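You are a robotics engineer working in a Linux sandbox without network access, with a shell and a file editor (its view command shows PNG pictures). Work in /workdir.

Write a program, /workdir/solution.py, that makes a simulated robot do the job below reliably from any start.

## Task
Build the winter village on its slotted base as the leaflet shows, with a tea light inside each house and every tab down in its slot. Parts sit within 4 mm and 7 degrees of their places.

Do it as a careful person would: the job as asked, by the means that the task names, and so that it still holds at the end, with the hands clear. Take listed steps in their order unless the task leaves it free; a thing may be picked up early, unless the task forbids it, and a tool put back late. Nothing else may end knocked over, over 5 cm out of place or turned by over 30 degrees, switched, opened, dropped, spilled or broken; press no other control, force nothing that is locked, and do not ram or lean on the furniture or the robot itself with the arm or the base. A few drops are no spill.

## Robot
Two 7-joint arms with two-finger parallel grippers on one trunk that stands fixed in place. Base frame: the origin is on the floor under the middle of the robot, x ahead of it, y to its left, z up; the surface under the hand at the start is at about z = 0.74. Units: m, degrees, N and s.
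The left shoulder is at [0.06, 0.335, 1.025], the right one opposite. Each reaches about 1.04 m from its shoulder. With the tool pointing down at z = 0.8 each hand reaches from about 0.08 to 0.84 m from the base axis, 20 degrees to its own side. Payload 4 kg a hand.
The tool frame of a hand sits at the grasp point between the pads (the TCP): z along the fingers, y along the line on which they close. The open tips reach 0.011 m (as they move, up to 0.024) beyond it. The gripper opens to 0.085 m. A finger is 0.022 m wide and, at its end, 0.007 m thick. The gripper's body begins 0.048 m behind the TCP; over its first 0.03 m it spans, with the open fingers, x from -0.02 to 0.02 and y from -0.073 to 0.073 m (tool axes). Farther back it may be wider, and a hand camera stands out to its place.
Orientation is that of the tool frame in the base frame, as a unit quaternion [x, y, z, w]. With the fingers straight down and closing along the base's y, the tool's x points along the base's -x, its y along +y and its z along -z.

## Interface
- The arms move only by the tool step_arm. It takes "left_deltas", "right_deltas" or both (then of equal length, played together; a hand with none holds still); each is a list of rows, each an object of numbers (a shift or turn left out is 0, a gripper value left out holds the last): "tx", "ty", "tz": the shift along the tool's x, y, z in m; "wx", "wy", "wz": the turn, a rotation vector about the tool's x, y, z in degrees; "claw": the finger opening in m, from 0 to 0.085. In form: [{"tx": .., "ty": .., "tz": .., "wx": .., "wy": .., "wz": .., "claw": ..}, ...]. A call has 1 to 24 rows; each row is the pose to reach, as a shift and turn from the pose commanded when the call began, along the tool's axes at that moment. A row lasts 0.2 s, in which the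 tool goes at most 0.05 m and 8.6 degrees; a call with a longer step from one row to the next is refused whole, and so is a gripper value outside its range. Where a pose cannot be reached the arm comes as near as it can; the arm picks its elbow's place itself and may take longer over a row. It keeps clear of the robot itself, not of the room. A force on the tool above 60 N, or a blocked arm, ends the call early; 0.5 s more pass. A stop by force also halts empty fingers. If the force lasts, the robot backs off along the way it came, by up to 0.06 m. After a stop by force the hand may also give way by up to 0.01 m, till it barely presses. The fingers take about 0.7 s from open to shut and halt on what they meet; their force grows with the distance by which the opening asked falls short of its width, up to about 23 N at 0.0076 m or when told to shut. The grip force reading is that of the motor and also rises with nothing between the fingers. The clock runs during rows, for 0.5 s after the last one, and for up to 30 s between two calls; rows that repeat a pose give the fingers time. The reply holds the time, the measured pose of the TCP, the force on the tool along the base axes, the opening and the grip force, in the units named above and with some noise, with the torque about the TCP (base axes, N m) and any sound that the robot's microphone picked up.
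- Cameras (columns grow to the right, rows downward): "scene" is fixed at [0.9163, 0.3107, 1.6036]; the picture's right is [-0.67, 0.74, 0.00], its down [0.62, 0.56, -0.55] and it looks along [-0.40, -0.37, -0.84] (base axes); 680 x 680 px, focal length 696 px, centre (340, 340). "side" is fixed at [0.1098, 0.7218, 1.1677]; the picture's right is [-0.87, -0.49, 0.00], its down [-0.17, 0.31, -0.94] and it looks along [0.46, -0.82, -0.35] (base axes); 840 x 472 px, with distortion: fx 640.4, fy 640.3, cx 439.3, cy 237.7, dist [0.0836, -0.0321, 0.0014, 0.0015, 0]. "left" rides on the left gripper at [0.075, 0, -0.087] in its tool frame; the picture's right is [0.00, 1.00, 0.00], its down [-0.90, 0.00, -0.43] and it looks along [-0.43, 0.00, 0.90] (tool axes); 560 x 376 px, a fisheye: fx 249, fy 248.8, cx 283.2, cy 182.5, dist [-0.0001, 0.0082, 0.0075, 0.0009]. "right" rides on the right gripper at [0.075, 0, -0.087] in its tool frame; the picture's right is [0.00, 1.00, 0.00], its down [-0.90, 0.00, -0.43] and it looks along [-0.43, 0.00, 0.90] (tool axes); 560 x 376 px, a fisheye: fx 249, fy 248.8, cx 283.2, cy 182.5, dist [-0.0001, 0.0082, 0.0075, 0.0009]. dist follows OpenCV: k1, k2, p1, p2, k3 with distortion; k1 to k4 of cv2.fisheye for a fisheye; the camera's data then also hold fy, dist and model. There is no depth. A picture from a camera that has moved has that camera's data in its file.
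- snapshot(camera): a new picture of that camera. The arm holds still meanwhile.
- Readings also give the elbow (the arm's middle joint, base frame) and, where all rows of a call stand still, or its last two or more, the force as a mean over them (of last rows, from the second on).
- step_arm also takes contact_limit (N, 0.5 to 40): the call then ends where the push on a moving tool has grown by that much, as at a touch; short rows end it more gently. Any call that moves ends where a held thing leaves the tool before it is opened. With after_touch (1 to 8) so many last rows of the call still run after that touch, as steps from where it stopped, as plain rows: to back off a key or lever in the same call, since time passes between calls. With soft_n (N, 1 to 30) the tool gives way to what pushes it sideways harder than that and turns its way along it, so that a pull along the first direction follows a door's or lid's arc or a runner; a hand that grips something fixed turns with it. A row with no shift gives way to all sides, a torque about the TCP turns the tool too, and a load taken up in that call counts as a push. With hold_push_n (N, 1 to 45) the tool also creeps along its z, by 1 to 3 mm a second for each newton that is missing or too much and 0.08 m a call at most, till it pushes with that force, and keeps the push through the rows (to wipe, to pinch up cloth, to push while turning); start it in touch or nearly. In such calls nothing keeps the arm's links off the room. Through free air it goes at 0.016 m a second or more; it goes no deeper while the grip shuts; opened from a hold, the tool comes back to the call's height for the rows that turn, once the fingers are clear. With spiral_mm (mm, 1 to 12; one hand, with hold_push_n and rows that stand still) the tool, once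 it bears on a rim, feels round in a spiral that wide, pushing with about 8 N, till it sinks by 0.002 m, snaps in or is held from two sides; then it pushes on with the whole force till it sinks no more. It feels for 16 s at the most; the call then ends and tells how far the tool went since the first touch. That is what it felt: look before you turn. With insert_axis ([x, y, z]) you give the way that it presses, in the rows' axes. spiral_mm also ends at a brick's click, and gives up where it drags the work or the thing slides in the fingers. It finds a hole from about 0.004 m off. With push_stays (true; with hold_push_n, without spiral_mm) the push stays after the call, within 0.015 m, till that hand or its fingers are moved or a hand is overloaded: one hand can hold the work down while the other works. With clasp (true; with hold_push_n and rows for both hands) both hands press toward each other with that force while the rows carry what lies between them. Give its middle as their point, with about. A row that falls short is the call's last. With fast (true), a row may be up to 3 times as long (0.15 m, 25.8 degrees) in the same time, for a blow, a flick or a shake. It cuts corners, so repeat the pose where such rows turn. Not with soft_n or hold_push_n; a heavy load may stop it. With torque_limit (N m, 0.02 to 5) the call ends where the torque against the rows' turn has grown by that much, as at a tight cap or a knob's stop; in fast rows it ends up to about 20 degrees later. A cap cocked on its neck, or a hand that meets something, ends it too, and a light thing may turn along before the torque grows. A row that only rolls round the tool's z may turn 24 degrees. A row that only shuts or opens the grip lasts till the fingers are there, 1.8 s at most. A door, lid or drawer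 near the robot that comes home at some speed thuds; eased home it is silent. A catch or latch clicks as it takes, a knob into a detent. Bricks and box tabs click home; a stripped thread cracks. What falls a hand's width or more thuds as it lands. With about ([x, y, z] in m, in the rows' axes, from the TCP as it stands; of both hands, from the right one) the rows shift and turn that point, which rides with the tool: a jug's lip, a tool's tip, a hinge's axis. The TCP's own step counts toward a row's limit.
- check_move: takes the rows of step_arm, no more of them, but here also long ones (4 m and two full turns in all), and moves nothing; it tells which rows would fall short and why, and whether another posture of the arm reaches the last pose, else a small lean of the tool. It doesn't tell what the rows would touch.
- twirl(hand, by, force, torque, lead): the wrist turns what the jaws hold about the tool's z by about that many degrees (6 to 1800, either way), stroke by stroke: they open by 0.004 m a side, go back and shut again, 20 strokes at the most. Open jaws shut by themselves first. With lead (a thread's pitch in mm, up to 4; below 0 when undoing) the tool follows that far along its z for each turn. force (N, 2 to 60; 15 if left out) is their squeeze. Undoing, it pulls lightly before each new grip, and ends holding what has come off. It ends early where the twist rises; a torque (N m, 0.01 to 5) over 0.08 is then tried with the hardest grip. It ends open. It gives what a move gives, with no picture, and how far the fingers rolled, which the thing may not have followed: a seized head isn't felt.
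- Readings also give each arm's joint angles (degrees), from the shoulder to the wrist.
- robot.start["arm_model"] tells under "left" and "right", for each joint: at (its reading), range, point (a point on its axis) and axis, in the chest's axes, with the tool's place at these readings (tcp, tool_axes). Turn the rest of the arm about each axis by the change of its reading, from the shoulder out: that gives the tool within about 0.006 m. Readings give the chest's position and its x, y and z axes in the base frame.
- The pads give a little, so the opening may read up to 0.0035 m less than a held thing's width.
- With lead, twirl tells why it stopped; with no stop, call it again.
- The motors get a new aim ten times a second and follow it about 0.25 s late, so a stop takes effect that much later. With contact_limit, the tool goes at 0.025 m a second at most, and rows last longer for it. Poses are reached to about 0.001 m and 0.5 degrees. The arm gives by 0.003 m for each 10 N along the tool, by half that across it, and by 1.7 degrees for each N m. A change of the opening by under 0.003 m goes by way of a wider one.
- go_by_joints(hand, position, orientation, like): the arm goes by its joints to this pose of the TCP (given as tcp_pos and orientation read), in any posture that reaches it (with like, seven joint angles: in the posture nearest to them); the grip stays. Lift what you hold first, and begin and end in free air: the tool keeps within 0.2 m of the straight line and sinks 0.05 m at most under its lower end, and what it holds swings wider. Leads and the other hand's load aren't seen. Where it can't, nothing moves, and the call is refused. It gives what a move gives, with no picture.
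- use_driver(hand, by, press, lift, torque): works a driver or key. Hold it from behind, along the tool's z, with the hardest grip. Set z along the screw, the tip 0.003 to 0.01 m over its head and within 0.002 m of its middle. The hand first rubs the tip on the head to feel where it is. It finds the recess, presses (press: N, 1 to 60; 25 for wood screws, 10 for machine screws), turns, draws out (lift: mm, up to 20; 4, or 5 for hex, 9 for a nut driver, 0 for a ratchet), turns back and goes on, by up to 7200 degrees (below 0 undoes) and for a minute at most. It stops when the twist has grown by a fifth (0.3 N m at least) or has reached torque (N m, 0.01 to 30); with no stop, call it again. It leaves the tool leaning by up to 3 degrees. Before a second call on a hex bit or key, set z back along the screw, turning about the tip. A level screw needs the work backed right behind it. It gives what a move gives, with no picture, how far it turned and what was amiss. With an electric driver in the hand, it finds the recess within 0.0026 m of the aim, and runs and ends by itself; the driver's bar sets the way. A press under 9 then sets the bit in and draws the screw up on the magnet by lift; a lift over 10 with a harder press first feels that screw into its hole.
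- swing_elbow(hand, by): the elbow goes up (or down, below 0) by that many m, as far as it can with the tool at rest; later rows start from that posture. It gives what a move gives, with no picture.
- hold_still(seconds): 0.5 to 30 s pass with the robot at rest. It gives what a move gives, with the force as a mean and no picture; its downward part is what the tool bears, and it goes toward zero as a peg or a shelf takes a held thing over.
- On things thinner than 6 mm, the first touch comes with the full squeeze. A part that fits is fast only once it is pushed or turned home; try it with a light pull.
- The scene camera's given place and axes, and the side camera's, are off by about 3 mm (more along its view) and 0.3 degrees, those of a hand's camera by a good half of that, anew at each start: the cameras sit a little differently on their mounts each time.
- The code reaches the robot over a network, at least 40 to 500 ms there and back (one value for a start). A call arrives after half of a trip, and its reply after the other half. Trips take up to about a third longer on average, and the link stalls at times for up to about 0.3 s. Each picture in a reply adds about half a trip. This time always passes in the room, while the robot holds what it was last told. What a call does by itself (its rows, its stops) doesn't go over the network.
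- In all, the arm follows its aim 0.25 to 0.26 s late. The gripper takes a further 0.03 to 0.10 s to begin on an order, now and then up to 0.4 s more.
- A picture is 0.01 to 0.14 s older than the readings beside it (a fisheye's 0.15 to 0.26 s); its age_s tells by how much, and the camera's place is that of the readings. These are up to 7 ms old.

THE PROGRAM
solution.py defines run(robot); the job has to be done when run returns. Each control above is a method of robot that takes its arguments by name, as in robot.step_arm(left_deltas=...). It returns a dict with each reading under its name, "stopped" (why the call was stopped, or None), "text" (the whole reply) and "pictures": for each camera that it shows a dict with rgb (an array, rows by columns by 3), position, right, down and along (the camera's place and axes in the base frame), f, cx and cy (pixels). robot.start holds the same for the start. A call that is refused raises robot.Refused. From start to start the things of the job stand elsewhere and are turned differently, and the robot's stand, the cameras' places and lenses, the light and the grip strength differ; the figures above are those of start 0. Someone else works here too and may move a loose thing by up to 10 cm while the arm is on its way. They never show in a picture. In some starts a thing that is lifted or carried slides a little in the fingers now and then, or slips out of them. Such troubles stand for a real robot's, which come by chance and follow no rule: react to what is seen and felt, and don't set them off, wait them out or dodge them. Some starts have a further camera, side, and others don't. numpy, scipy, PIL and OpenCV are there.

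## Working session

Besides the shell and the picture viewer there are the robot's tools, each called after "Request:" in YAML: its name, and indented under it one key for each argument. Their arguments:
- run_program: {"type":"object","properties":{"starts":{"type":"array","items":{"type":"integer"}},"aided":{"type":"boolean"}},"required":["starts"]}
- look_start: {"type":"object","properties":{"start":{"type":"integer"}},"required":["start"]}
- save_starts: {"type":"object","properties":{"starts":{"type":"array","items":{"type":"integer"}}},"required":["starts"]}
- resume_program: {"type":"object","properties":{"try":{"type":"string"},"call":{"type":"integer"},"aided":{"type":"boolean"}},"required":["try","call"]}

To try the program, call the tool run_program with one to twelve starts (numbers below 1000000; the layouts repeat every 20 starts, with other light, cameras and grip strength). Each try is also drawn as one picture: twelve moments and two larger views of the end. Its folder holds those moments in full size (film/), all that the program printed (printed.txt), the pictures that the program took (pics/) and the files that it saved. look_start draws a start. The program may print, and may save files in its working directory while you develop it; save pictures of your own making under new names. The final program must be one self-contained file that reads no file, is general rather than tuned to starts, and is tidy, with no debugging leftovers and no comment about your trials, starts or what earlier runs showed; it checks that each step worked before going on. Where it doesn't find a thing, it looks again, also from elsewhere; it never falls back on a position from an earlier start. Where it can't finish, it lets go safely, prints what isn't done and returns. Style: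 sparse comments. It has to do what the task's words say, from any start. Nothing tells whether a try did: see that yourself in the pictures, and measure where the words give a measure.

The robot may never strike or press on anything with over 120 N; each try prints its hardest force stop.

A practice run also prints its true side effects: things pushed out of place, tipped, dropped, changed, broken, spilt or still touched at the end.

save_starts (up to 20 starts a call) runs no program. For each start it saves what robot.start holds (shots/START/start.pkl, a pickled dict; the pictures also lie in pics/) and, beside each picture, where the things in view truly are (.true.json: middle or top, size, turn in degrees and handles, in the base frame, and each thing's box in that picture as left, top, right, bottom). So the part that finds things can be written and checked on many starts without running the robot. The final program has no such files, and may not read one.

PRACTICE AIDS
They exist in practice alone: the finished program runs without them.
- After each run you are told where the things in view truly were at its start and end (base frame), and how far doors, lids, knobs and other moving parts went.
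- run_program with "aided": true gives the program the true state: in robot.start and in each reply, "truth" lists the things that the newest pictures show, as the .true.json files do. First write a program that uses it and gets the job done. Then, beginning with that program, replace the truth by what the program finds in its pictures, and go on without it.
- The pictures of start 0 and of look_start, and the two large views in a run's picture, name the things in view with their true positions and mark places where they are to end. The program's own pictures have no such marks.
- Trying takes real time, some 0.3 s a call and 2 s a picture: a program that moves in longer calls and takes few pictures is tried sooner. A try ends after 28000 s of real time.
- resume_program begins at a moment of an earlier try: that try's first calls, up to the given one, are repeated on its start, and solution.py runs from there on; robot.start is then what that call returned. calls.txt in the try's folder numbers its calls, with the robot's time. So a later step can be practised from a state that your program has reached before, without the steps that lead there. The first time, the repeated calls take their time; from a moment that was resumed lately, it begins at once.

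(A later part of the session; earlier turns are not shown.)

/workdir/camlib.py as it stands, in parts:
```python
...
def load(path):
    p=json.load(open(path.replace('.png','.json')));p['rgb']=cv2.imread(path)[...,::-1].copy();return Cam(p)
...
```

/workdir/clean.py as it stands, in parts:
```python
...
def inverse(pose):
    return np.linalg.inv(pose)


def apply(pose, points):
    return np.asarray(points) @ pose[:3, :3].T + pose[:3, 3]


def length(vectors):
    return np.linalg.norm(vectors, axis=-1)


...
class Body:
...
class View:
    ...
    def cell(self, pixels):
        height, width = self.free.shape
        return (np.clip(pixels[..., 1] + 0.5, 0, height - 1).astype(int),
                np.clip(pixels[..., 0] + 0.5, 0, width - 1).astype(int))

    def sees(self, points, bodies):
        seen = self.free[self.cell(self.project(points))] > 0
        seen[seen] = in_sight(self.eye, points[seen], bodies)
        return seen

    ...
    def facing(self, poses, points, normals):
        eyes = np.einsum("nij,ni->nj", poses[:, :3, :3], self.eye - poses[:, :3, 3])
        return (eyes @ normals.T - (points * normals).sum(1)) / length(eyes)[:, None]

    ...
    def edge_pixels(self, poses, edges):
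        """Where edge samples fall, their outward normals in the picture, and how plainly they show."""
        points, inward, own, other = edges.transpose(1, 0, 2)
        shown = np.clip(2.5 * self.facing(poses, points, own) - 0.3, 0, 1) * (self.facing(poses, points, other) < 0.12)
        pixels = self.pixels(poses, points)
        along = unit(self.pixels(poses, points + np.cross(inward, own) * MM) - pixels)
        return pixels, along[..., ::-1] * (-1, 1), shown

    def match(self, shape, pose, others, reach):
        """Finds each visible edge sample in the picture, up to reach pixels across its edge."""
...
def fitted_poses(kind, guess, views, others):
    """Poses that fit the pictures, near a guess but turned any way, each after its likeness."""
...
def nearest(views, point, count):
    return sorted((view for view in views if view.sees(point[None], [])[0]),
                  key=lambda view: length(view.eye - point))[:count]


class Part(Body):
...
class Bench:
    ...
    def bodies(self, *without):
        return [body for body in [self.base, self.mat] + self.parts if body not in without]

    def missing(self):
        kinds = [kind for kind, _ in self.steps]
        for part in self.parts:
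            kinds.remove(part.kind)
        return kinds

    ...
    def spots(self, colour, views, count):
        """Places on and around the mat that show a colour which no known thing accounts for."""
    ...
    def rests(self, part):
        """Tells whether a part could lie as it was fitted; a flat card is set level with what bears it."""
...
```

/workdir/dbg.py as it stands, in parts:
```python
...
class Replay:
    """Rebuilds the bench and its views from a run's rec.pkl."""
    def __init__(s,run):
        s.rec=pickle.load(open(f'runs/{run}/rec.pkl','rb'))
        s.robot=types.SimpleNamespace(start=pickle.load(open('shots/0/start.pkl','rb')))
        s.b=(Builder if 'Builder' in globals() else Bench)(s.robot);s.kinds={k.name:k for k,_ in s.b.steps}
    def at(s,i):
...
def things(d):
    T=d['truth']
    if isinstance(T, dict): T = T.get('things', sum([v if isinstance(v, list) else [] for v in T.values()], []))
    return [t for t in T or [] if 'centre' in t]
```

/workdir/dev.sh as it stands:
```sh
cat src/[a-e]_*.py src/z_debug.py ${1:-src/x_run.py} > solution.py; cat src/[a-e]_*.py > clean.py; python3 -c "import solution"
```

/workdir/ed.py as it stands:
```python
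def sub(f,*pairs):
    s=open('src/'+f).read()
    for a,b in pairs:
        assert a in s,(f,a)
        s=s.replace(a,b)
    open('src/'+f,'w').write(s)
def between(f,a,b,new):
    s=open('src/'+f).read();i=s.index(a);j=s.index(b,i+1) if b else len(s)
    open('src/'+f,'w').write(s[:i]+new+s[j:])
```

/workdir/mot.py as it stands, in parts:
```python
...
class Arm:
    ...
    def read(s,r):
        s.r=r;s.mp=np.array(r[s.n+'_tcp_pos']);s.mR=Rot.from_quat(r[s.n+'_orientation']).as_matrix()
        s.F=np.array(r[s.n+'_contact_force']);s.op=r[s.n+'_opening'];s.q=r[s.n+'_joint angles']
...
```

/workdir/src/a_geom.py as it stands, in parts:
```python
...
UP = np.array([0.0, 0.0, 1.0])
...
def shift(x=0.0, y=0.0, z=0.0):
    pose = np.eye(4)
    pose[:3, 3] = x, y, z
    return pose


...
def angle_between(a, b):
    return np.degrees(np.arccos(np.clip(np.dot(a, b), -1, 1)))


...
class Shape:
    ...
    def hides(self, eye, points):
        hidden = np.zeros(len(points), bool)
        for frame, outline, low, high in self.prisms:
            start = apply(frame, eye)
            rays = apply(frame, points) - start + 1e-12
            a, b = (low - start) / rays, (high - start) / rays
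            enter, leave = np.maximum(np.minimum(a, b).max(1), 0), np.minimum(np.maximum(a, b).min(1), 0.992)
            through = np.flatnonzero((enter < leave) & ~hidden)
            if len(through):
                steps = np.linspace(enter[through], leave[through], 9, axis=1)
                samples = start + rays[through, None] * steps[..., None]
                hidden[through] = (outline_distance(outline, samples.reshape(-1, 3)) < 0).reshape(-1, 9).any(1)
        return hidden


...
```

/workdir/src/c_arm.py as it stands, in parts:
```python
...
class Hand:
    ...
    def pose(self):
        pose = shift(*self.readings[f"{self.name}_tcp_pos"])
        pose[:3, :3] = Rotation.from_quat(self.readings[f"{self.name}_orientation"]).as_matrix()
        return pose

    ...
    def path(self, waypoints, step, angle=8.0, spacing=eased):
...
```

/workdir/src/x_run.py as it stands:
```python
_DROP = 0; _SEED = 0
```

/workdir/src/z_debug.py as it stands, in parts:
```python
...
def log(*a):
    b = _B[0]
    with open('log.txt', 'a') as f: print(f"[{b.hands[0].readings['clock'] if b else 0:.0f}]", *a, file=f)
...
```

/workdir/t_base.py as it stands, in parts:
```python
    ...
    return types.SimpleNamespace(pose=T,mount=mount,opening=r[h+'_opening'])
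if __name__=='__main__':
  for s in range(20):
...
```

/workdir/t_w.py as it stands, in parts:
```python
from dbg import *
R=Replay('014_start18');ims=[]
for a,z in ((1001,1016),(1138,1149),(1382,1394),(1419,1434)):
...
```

View /workdir/v/b.png

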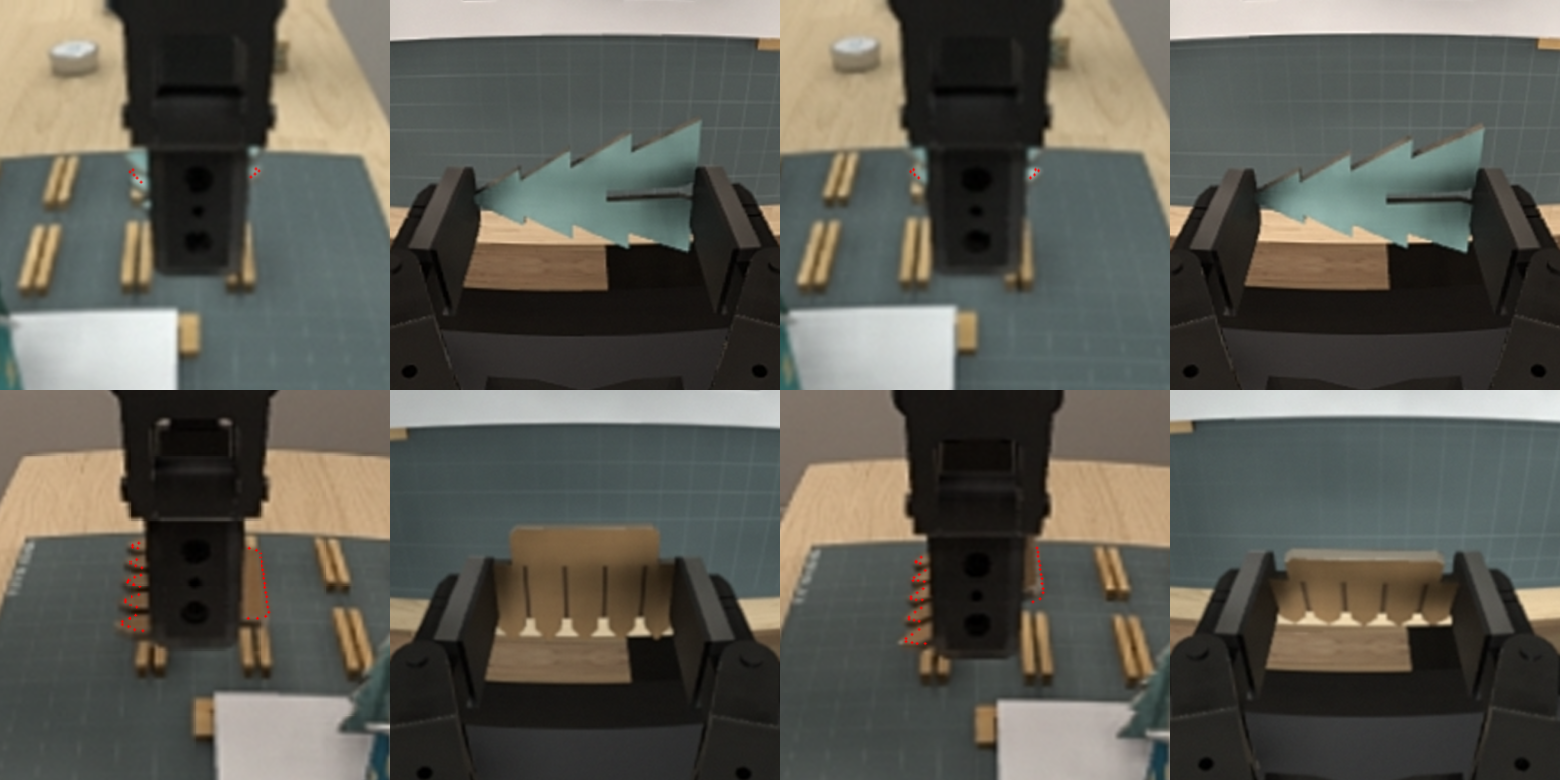

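View /workdir/v/a.png

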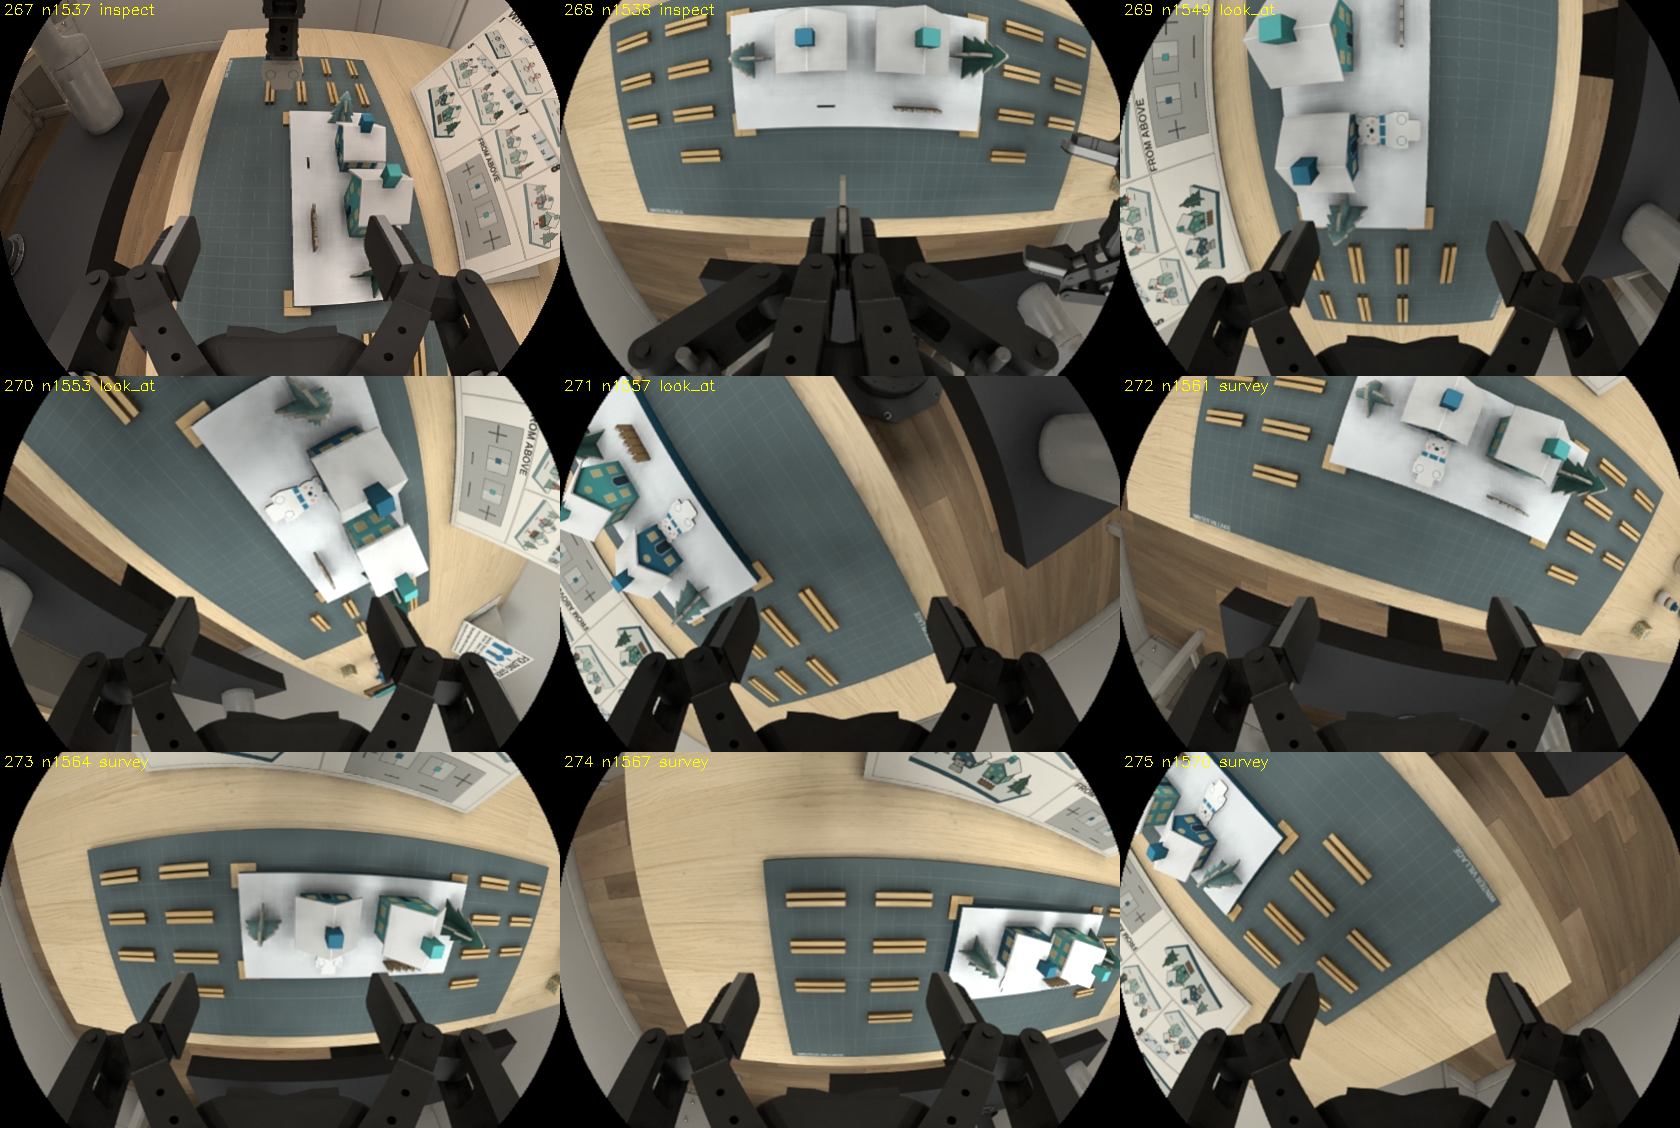

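```bash
cd /workdir && cp -r src bak2
cat > ev.py <<'E'
from dbg import *
import re,glob,os
MANUAL={('014_start0','fence'):[.478,-.232,.768],('014_start2','bear'):None,('014_start18','bear'):'base'}
def events(runs):
    for run in runs:
        R=Replay(run);L=open(f'runs/{run}/log.txt').read().split('\n');ns=[d['n'] for d in R.rec]
        for k,l in enumerate(L):
            m=re.match(r'(\[\d+\]) +loose (\d+)',l)
            if not m or int(m[2]) not in ns: continue
            i=ns.index(int(m[2]));why=R.rec[i]['why']
            if why=='survey': idx=range(i-7,i+1)
            elif L[k-1].startswith(m[1]) and ('update' in L[k-1] or 'placed' in L[k-1]): continue
            else: idx=range(i-2,i+1)
            if any(R.rec[j]['why']!=why for j in idx): continue
            yield run,R,int(m[2]),why,list(idx)
def truths(R,idx,kind):
    out=[]
    for j in idx[::-1]:
        for t in things(R.rec[j]):
            if all(w in t['name'] for w in kind.name.split()) and all(length(np.subtract(t['centre'],o['centre']))>.005 for o in out):
                if all(length(t['centre']-apply(p.pose,[0,0,kind.height/2]))>.008 for p in R.b.parts if p.kind is kind): out.append(t)
    return out
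RUNS=[os.path.basename(r) for r in sorted(glob.glob('runs/01[3-9]_*')+glob.glob('runs/02*')) if os.path.exists(r+'/rec.pkl')]
if __name__=='__main__':
    seen=set()
    for run,R,n,why,idx in events(RUNS):
        R.at(idx[-1]);M=R.b.missing()
        if len(M)>3: print(run,n,'start');continue
        key=(run,why,str([(k.name,[(np.round(t['centre'],2).tolist()) for t in truths(R,idx,k)]) for k in M]))
        if key in seen: continue
        seen.add(key)
    print(len(seen))
E
sh dev.sh; time python3 ev.py; python3 - <<'E'
import json,glob,numpy as np
P={}
for s in range(20):
    T=[]
    for f in glob.glob(f'shots/{s}/**/*.true.json',recursive=True)+glob.glob(f'shots/{s}/*.true.json'):
        j=json.load(open(f));T+=j if isinstance(j,list) else j.get('things',[])
    T={(t['name'],tuple(t.get('centre',t.get('top',[0,0,0])))):t for t in T}
    b=[c for n,c in T if n=='tall fir crown']
    if not b: continue
    B=np.array(b[0])[:2]-(.015,.22)
    for (n,c),t in T.items():
        if 'wall' not in n and 'fir' not in n: P.setdefault(n,[]).append(np.r_[np.array(c)[:2]-B,t.get('size',[0,0,0])])
for n,v in P.items(): v=np.array(v);print(n,len(v),'x',v[:,0].min().round(3),v[:,0].max().round(3),'|y|',abs(v[:,1]).min().round(3),abs(v[:,1]).max().round(3),'y',v[:,1].min().round(2),v[:,1].max().round(2),v[0,2:])
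E
```

```text
77
blue chimney roof 20 x -0.198 -0.053 |y| 0.028 0.421 y -0.42 -0.03 [0.07  0.058 0.047]
battery tea light 40 x -0.228 0.131 |y| 0.013 0.331 y -0.31 0.33 [0.036 0.036 0.032]
teal chimney roof 20 x -0.22 0.136 |y| 0.022 0.407 y -0.12 0.41 [0.07  0.058 0.052]
real	0m24.538s
user	0m23.489s
sys	0m0.531s
```

```bash
cd /workdir && python3 - <<'E'
from ed import *
sub('a_geom.py',("""            enter, leave = np.maximum(np.minimum(a, b).max(1), 0), np.minimum(np.maximum(a, b).min(1), 0.992)
            through = np.flatnonzero((enter < leave) & ~hidden)""","""            enter, leave = np.minimum(a, b).max(1), np.minimum(np.maximum(a, b).min(1), 0.992)
            through = np.flatnonzero((0 < enter) & (enter < leave) & ~hidden)"""))
E
sh dev.sh; cat > t_c.py <<'E'
from ev import *
import sys,time
part=int(sys.argv[1]);seen=set();out=[];cnt=0
for run,R,n,why,idx in events(RUNS):
    R.at(idx[-1]);b=R.b;M=b.missing()
    if len(M)>3: continue
    key=(run,why,str([(k.name,[(np.round(t['centre'],2).tolist()) for t in truths(R,idx,k)]) for k in M]),n if M[0].name in('fence','bear') and n%2 else 0)
    if key in seen: continue
    seen.add(key);cnt+=1
    if cnt%2!=part: continue
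    views=[R.at(j) for j in idx]
    for k in set(M):
        T=truths(R,idx,k);seeds=[np.array(t['centre']) for t in T]
        if run=='014_start0' and k.name=='fence': seeds=[np.array([.478,-.235,.768])]
        if run=='014_start18' and k.name=='bear': seeds=[apply(b.base.pose,[-.036,.04,.002])]
        nT=len(seeds)
        seeds+=[s for s in b.spots(k.colour,views,3) if all(length(s-q)>.02 for q in seeds)]
        for j,s in enumerate(seeds):
            near=nearest(views,s,3)
            if len(near)<2: continue
            sc,P=max(fitted_poses(k,shift(*s-k.middle),near,b.bodies()),key=lambda f:f[0])
            c=apply(P,[0,0,k.height/2]);e=min([length(c-t['centre'])*1e3+abs(t['tilt']-angle_between(P[:3,2],UP))/4 for t in T],default=-1)
            out.append(dict(run=run,n=n,why=why,idx=[idx[views.index(v)] for v in near],last=idx[-1],kind=k.name,pose=P,score=sc,err=e,seeded=j<nT,rests=b.rests(Part(k,P))))
pickle.dump(out,open(f'cand{part}.pkl','wb'))
E
export OMP_NUM_THREADS=1 OPENBLAS_NUM_THREADS=1; time (python3 t_c.py 0 & python3 t_c.py 1; wait)
```

```text
real	5m2.255s
user	9m33.241s
sys	0m1.673s
```

```bash
cd /workdir && cat > t_c2.py <<'E'
from ev import *
C=sum([pickle.load(open(f'cand{k}.pkl','rb')) for k in (0,1)],[]);C.sort(key=lambda c:(c['run'],c['n']))
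def slopes(v,floor):
    dx, dy = (cv2.Sobel(v.tones, cv2.CV_32F, *order, scale=1 / 8) for order in ((1, 0), (0, 1)))
    strength = (dx * dx + dy * dy).sum(-1)
    s = np.dstack([(dx * dx - dy * dy).sum(-1), 2 * (dx * dy).sum(-1)])
    return s / (cv2.dilate(strength, np.ones((3, 3), np.uint8)) + floor ** 2)[..., None]
def comps(shape,pose,views,others):
    poses=pose[None];faces,colours,edges=shape.faces,shape.face_colours,shape.edges
    main=np.bincount(colours).argmax();T=np.zeros(12)
    for view in views:
        cells = view.cell(view.pixels(poses, faces[:, 0]))
        weight = np.clip(view.facing(poses, faces[:, 0], faces[:, 1]) * 2.5 - 0.3, 0, 1) * view.free[cells]
        pixels, normals, shown = view.edge_pixels(poses, edges)
        shown = shown * view.free[view.cell(pixels)]
        bodies = others + [Body(shape, poses[0])]
        for flags, points in ((weight[0], faces[:, 0]), (shown[0], edges[:, 0])):
            flags[flags > 0] *= view.sees(apply(poses[0], points[flags > 0]), bodies)
        nx, ny = normals[..., 0], normals[..., 1];col=view.colours[(*cells, colours)]*weight;m=colours==main
        r=[col[0,m].sum(),weight[0,m].sum(),col[0,~m].sum(),weight[0,~m].sum(),shown.sum()]
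        for fl in (.01,.02,.03):
            s=slopes(view,fl)[view.cell(pixels)];a=s[..., 0] * (nx * nx - ny * ny) + s[..., 1] * 2 * nx * ny
            r+=[(np.maximum(a,0)*shown).sum(),(a*shown).sum()]
        r+=[((1-view.colours[(*view.cell(pixels+3*normals),shape.edge_colours)])*shown).sum()]
        T+=r
    return np.r_[T[0]/(T[1]+1e-9),T[2]/(T[3]+1e-9),T[1]/m.sum(),T[3]/max((~m).sum(),1),T[4]/len(edges),T[5:]/(T[4]+1e-9)]
run=None
for c in C:
    if c['run']!=run: run=c['run'];R=Replay(run)
    views=[R.at(j) for j in c['idx']];R.at(c['last']);k=R.kinds[c['kind']]
    c['f']=comps(k.shape,c['pose'],views,R.b.bodies());c['at']=apply(inverse(R.b.mat.pose)@c['pose'],k.middle)
pickle.dump(C,open('cand.pkl','wb'))
E
python3 t_c2.py; cat > t_c3.py <<'E'
from dbg import *
C=pickle.load(open('cand.pkl','rb'))
print('score | col mark visF visM visE | u1 s1 u2 s2 u3 s3 contrast')
def row(c): print(c['run'][1:3]+c['run'][8:],c['n'],c['why'][0],c['kind'][:12].ljust(12),'e%.0f'%c['err'],'R' if c['rests'] else '-','%.2f'%c['score'],(c['f']*100).round().astype(int),(c['at']*1e3).round().astype(int))
T=[c for c in C if 0<=c['err']<4 or c['err']<0 and (c['seeded'] or c['score']>.72)]
F=[c for c in C if not any(c is t for t in T)]
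print(len(T),len(F))
for c in sorted(T,key=lambda c:c['score'])[:16]: row(c)
print('false')
for c in sorted(F,key=lambda c:-c['score'])[:32]: row(c)
E
python3 t_c3.py
```

```text
score | col mark visF visM visE | u1 s1 u2 s2 u3 s3 contrast
94 154
13t17 1003 l short fir cr e2 R 0.49 [80  0 66  0 59 26 20 24 18 21 16 82] [ -46 -320   15]
14t0 1497 l fence        e-1 - 0.56 [82  0 60  0 54 34 30 32 28 29 26 85] [-114 -240   10]
14t0 916 l short fir fo e1 R 0.57 [75  0 86  0 86 39 33 36 31 33 28 76] [-125   27   -1]
14t0 1551 l fence        e-1 - 0.58 [90  0 43  0 30 36 33 33 31 31 29 72] [-102 -216   -9]
14t18 1557 l bear         e-1 R 0.66 [ 97  85 150 150  65  40  37  38  35  35  33  17] [-32  39   3]
14t0 1367 l fence        e-1 R 0.66 [98  0 71  0 70 41 35 39 33 36 31 85] [-103 -225    1]
14t12 185 s tea light    e1 R 0.66 [ 97  95  49 114  15  45  44  43  43  41  40  24] [ 53 -28  19]
13t3 787 l short fir fo e2 R 0.67 [97  0 41  0 42 44 38 41 35 37 32 72] [ 17 324  12]
14t2 932 l tall fir cro e1 R 0.68 [84  0 73  0 68 51 48 49 46 46 43 86] [   5 -105   37]
14t18 1683 s bear         e-1 R 0.68 [ 99  94 122 100  51  42  40  36  34  29  27   9] [-32  39   2]
13t17 754 l blue roof    e2 R 0.68 [97 85 37 31 32 50 48 47 45 43 41 85] [-187  -32    4]
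14t18 1583 s bear         e-1 R 0.69 [ 99  92 123 100  59  45  43  40  38  34  33  10] [-32  39   4]
14t18 1633 s bear         e-1 R 0.70 [ 99  94 123 100  59  45  42  40  37  35  32  12] [-32  39   3]
13t17 804 s blue roof    e2 R 0.71 [95 84 49 41 36 53 50 48 45 43 40 97] [-185  -32    6]
14t18 1732 s bear         e-1 - 0.71 [ 98  93  99 100  37  48  46  40  38  32  30   1] [-33  39  -2]
14t12 157 l tea light    e1 R 0.71 [ 96  90  65 110  18  52  50  49  48  46  45  30] [ 53 -27  18]
false
13t17 529 l teal side wa e5 R 0.83 [99 99 41 50 43 69 68 65 65 61 60 98] [-39 323  11]
13t17 529 l teal side wa e6 R 0.82 [98 99 41 50 43 68 67 65 64 60 59 98] [-39 324  10]
14t0 221 l blue side wa e7 - 0.78 [ 95 100  39  50  38  64  64  62  62  59  59  99] [  22 -320    0]
14t18 372 s blue gable w e4 R 0.78 [96 98 43 51 41 63 62 62 61 60 60 92] [ 80 220  14]
14t0 1272 l tall fir cro e10 - 0.72 [97  0 26  0 21 60 55 49 45 38 35 95] [-162  -33  -21]
14t18 1288 l tall fir cro e10 - 0.71 [97  0 38  0 35 53 50 52 49 50 47 91] [ 21 219  18]
14t2 1045 l bear         e-1 - 0.69 [98  1 40 40 35 53 51 51 49 49 47 70] [-391  236  -25]
13t9 943 s tall fir foo e6 - 0.69 [ 92   0 134   0 136  47  44  46  42  44  40  71] [ -81 -114   -6]
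14t18 347 l blue gable w e22 - 0.69 [96 99 36 50 36 49 47 48 46 46 45 75] [ 91 225   1]
14t17 76 l tea light    e154 - 0.68 [99 99 26 78 10 55 53 44 43 36 36 22] [ 195 -294   12]
14t17 180 s tea light    e589 R 0.68 [96 78 75 88 15 49 45 47 44 44 42 77] [  39 -596   -4]
14t2 1071 l bear         e-1 - 0.67 [92  1 41 41 41 53 49 50 46 47 44 78] [-397  224  -27]
13t9 834 l short fir fo e47 - 0.67 [99  0 13  0 26 69 67 68 66 67 65 51] [ 43 299 -24]
13t3 572 l teal gable w e18 R 0.67 [ 81  99 150 150 150  48  47  47  45  45  44  70] [-72 -28   0]
13t3 787 l short fir fo e22 - 0.67 [100   0  35   0  35  44  39  41  36  36  33  61] [ 32 329  -3]
14t18 1288 l tall fir cro e45 - 0.66 [95  0 27  0 25 50 44 49 44 47 43 83] [ 44 228  -5]
13t0 152 l tea light    e514 R 0.66 [100  57  26  75  10  60  57  49  47  42  41  17] [-312  327   -9]
14t13 113 s tea light    e683 - 0.66 [ 77   0 123   0  23  54  53  50  50  45  45  90] [  38 -592   -8]
13t3 475 l blue gable w e23 - 0.66 [96 84 37 31 31 46 43 44 41 42 39 51] [ -83 -212   -6]
14t2 465 l teal gable w e13 R 0.65 [ 82  99 150 150 150  45  44  44  43  43  42  69] [ -29 -195   -7]
14t0 1104 l short fir cr e8 - 0.65 [ 99   0 121   0 109  39  35  38  35  37  34  46] [  -7 -329  -11]
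14t0 501 l blue gable w e17 - 0.65 [ 91  99 124 150 118  42  38  40  37  39  36  55] [-50  42   0]
13t17 436 l teal side wa e35 - 0.65 [85 83 43 69 54 48 44 47 43 45 42 80] [  2 216 -12]
14t2 440 l teal gable w e16 R 0.65 [ 83  99 148 150 148  45  43  44  42  42  41  69] [ -26 -182   -4]
14t2 721 l short fir fo e9 - 0.65 [100   0  37   0  36  41  37  37  34  33  30  66] [ 21 321   6]
14t12 185 s tea light    e514 - 0.64 [100   9  27  78  10  70  69  56  55  42  42   0] [-356 -345   63]
14t18 1368 l fence        e-1 - 0.64 [98  0 31  0 31 43 39 32 30 24 22 20] [-267 -206   -7]
14t0 1471 l fence        e-1 - 0.64 [99  0 40  0 40 40 35 29 26 21 19  1] [-335 -602   -4]
13t0 85 l tea light    e10 - 0.63 [ 89 100  26  77  10  49  48  47  46  45  44  66] [169 149  -1]
14t2 1095 l bear         e-1 - 0.62 [94  1 62 62 45 42 37 39 35 37 33 69] [-395  225  -26]
14t0 1010 l tall fir foo e81 - 0.61 [86  0 50  0 50 41 34 37 32 33 29 79] [ 105 -288   49]
14t17 76 l tea light    e209 - 0.60 [100  86  26  78  10  43  41  34  33  27  26   1] [ 220 -347  -14]
```

```bash
cd /workdir && cat runs/01[134]_*/log.txt | grep TROUBLE | sed -E 's/.*call [0-9]+ : //; s/the (blue|teal) (side wall|gable wall|roof)/X/; s/the (short|tall) fir (foot|crown)/X/; s/the (tea light|bear|fence)/X/' | sort | uniq -c | sort -rn | cut -c1-150; grep -h 'left the tool' runs/01[0134]_*/log.txt | wc -l; for r in runs/01[0134]_*; do echo $r $(grep -c 'left the tool' $r/log.txt) $(grep -c 'practice drop' $r/log.txt) $(grep -c closed $r/log.txt); done; python3 - <<'E'
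import pickle,glob
for f in sorted(glob.glob('runs/01[134]_*/calls.pkl')):
    C=pickle.load(open(f,'rb'))
    for k,c in enumerate(C):
        if c[6] and 'left the tool' in c[6]:
            g=max((j for j in range(k) if 'grasp' in C[j][7]),default=k)
            print(f[5:16],c[0],'dt %.1f'%(c[2]-C[g][2]),'w',C[g][4],[round((a-b)*1e3) for a,b in zip(c[3],C[g][3])],c[7][-5:-2])
E
```

```text
     61 X slipped out of the fingers
     45 the fingers did not close on X
      9 the right arm finds no way to where it is needed
      9 X could not be brought to its place
      8 the left arm cannot get there: it found no way there; nothing moved
      8 X met something over its place
      4 the fingers met something on the way to X
      2 the right arm cannot get there: it found no way there; nothing moved
      2 no hand can take X
      2 X is not seen in the fingers
      2 X does not go into its place
      1 X did not go down into its place
17
runs/010_start5 0 0 0
runs/011_start2 2 0 0
runs/011_start32 4 0 0
runs/011_start37 0 0 0
runs/011_start8 4 0 0
runs/013_start0 0 1 2
runs/013_start17 1 6 24
runs/013_start3 0 5 22
runs/013_start9 0 7 24
runs/014_start0 0 12 36
runs/014_start12 0 2 3
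runs/014_start13 1 1 5
runs/014_start17 0 2 5
runs/014_start18 4 8 35
runs/014_start2 1 6 30
011_start2/ 98 dt 5.1 w 0.0029 [-22, 73, 115] ['inspect', 'go', 'travel']
011_start32 337 dt 4.8 w 0.014 [30, 154, 124] ['inspect', 'go', 'travel']
011_start32 468 dt 4.4 w 0.0028 [30, 721, 142] ['look_from', 'go', 'travel']
011_start8/ 227 dt 4.2 w 0.0027 [-9, -12, 108] ['inspect', 'go', 'travel']
011_start8/ 318 dt 4.7 w 0.0029 [-32, 64, 120] ['inspect', 'go', 'travel']
013_start17 329 dt 3.7 w 0.0431 [0, -1, 81] ['inspect', 'go', 'travel']
014_start13 222 dt 154.5 w 0.0355 [249, 130, 102] ['inspect', 'go', 'travel']
014_start18 723 dt 11.2 w 0.0027 [-152, 188, 153] ['inspect', 'go', 'travel']
014_start18 1109 dt 5.7 w 0.0641 [51, 46, 154] ['inspect', 'go', 'travel']
014_start18 1149 dt 18.9 w 0.0639 [32, 37, 147] ['put_down', 'go', 'travel']
014_start18 1394 dt 27.1 w 0.0514 [71, -3, 175] ['hand_over', 'go', 'travel']
014_start2/ 427 dt 6.4 w 0.0029 [-115, 219, 132] ['inspect', 'go', 'travel']
```

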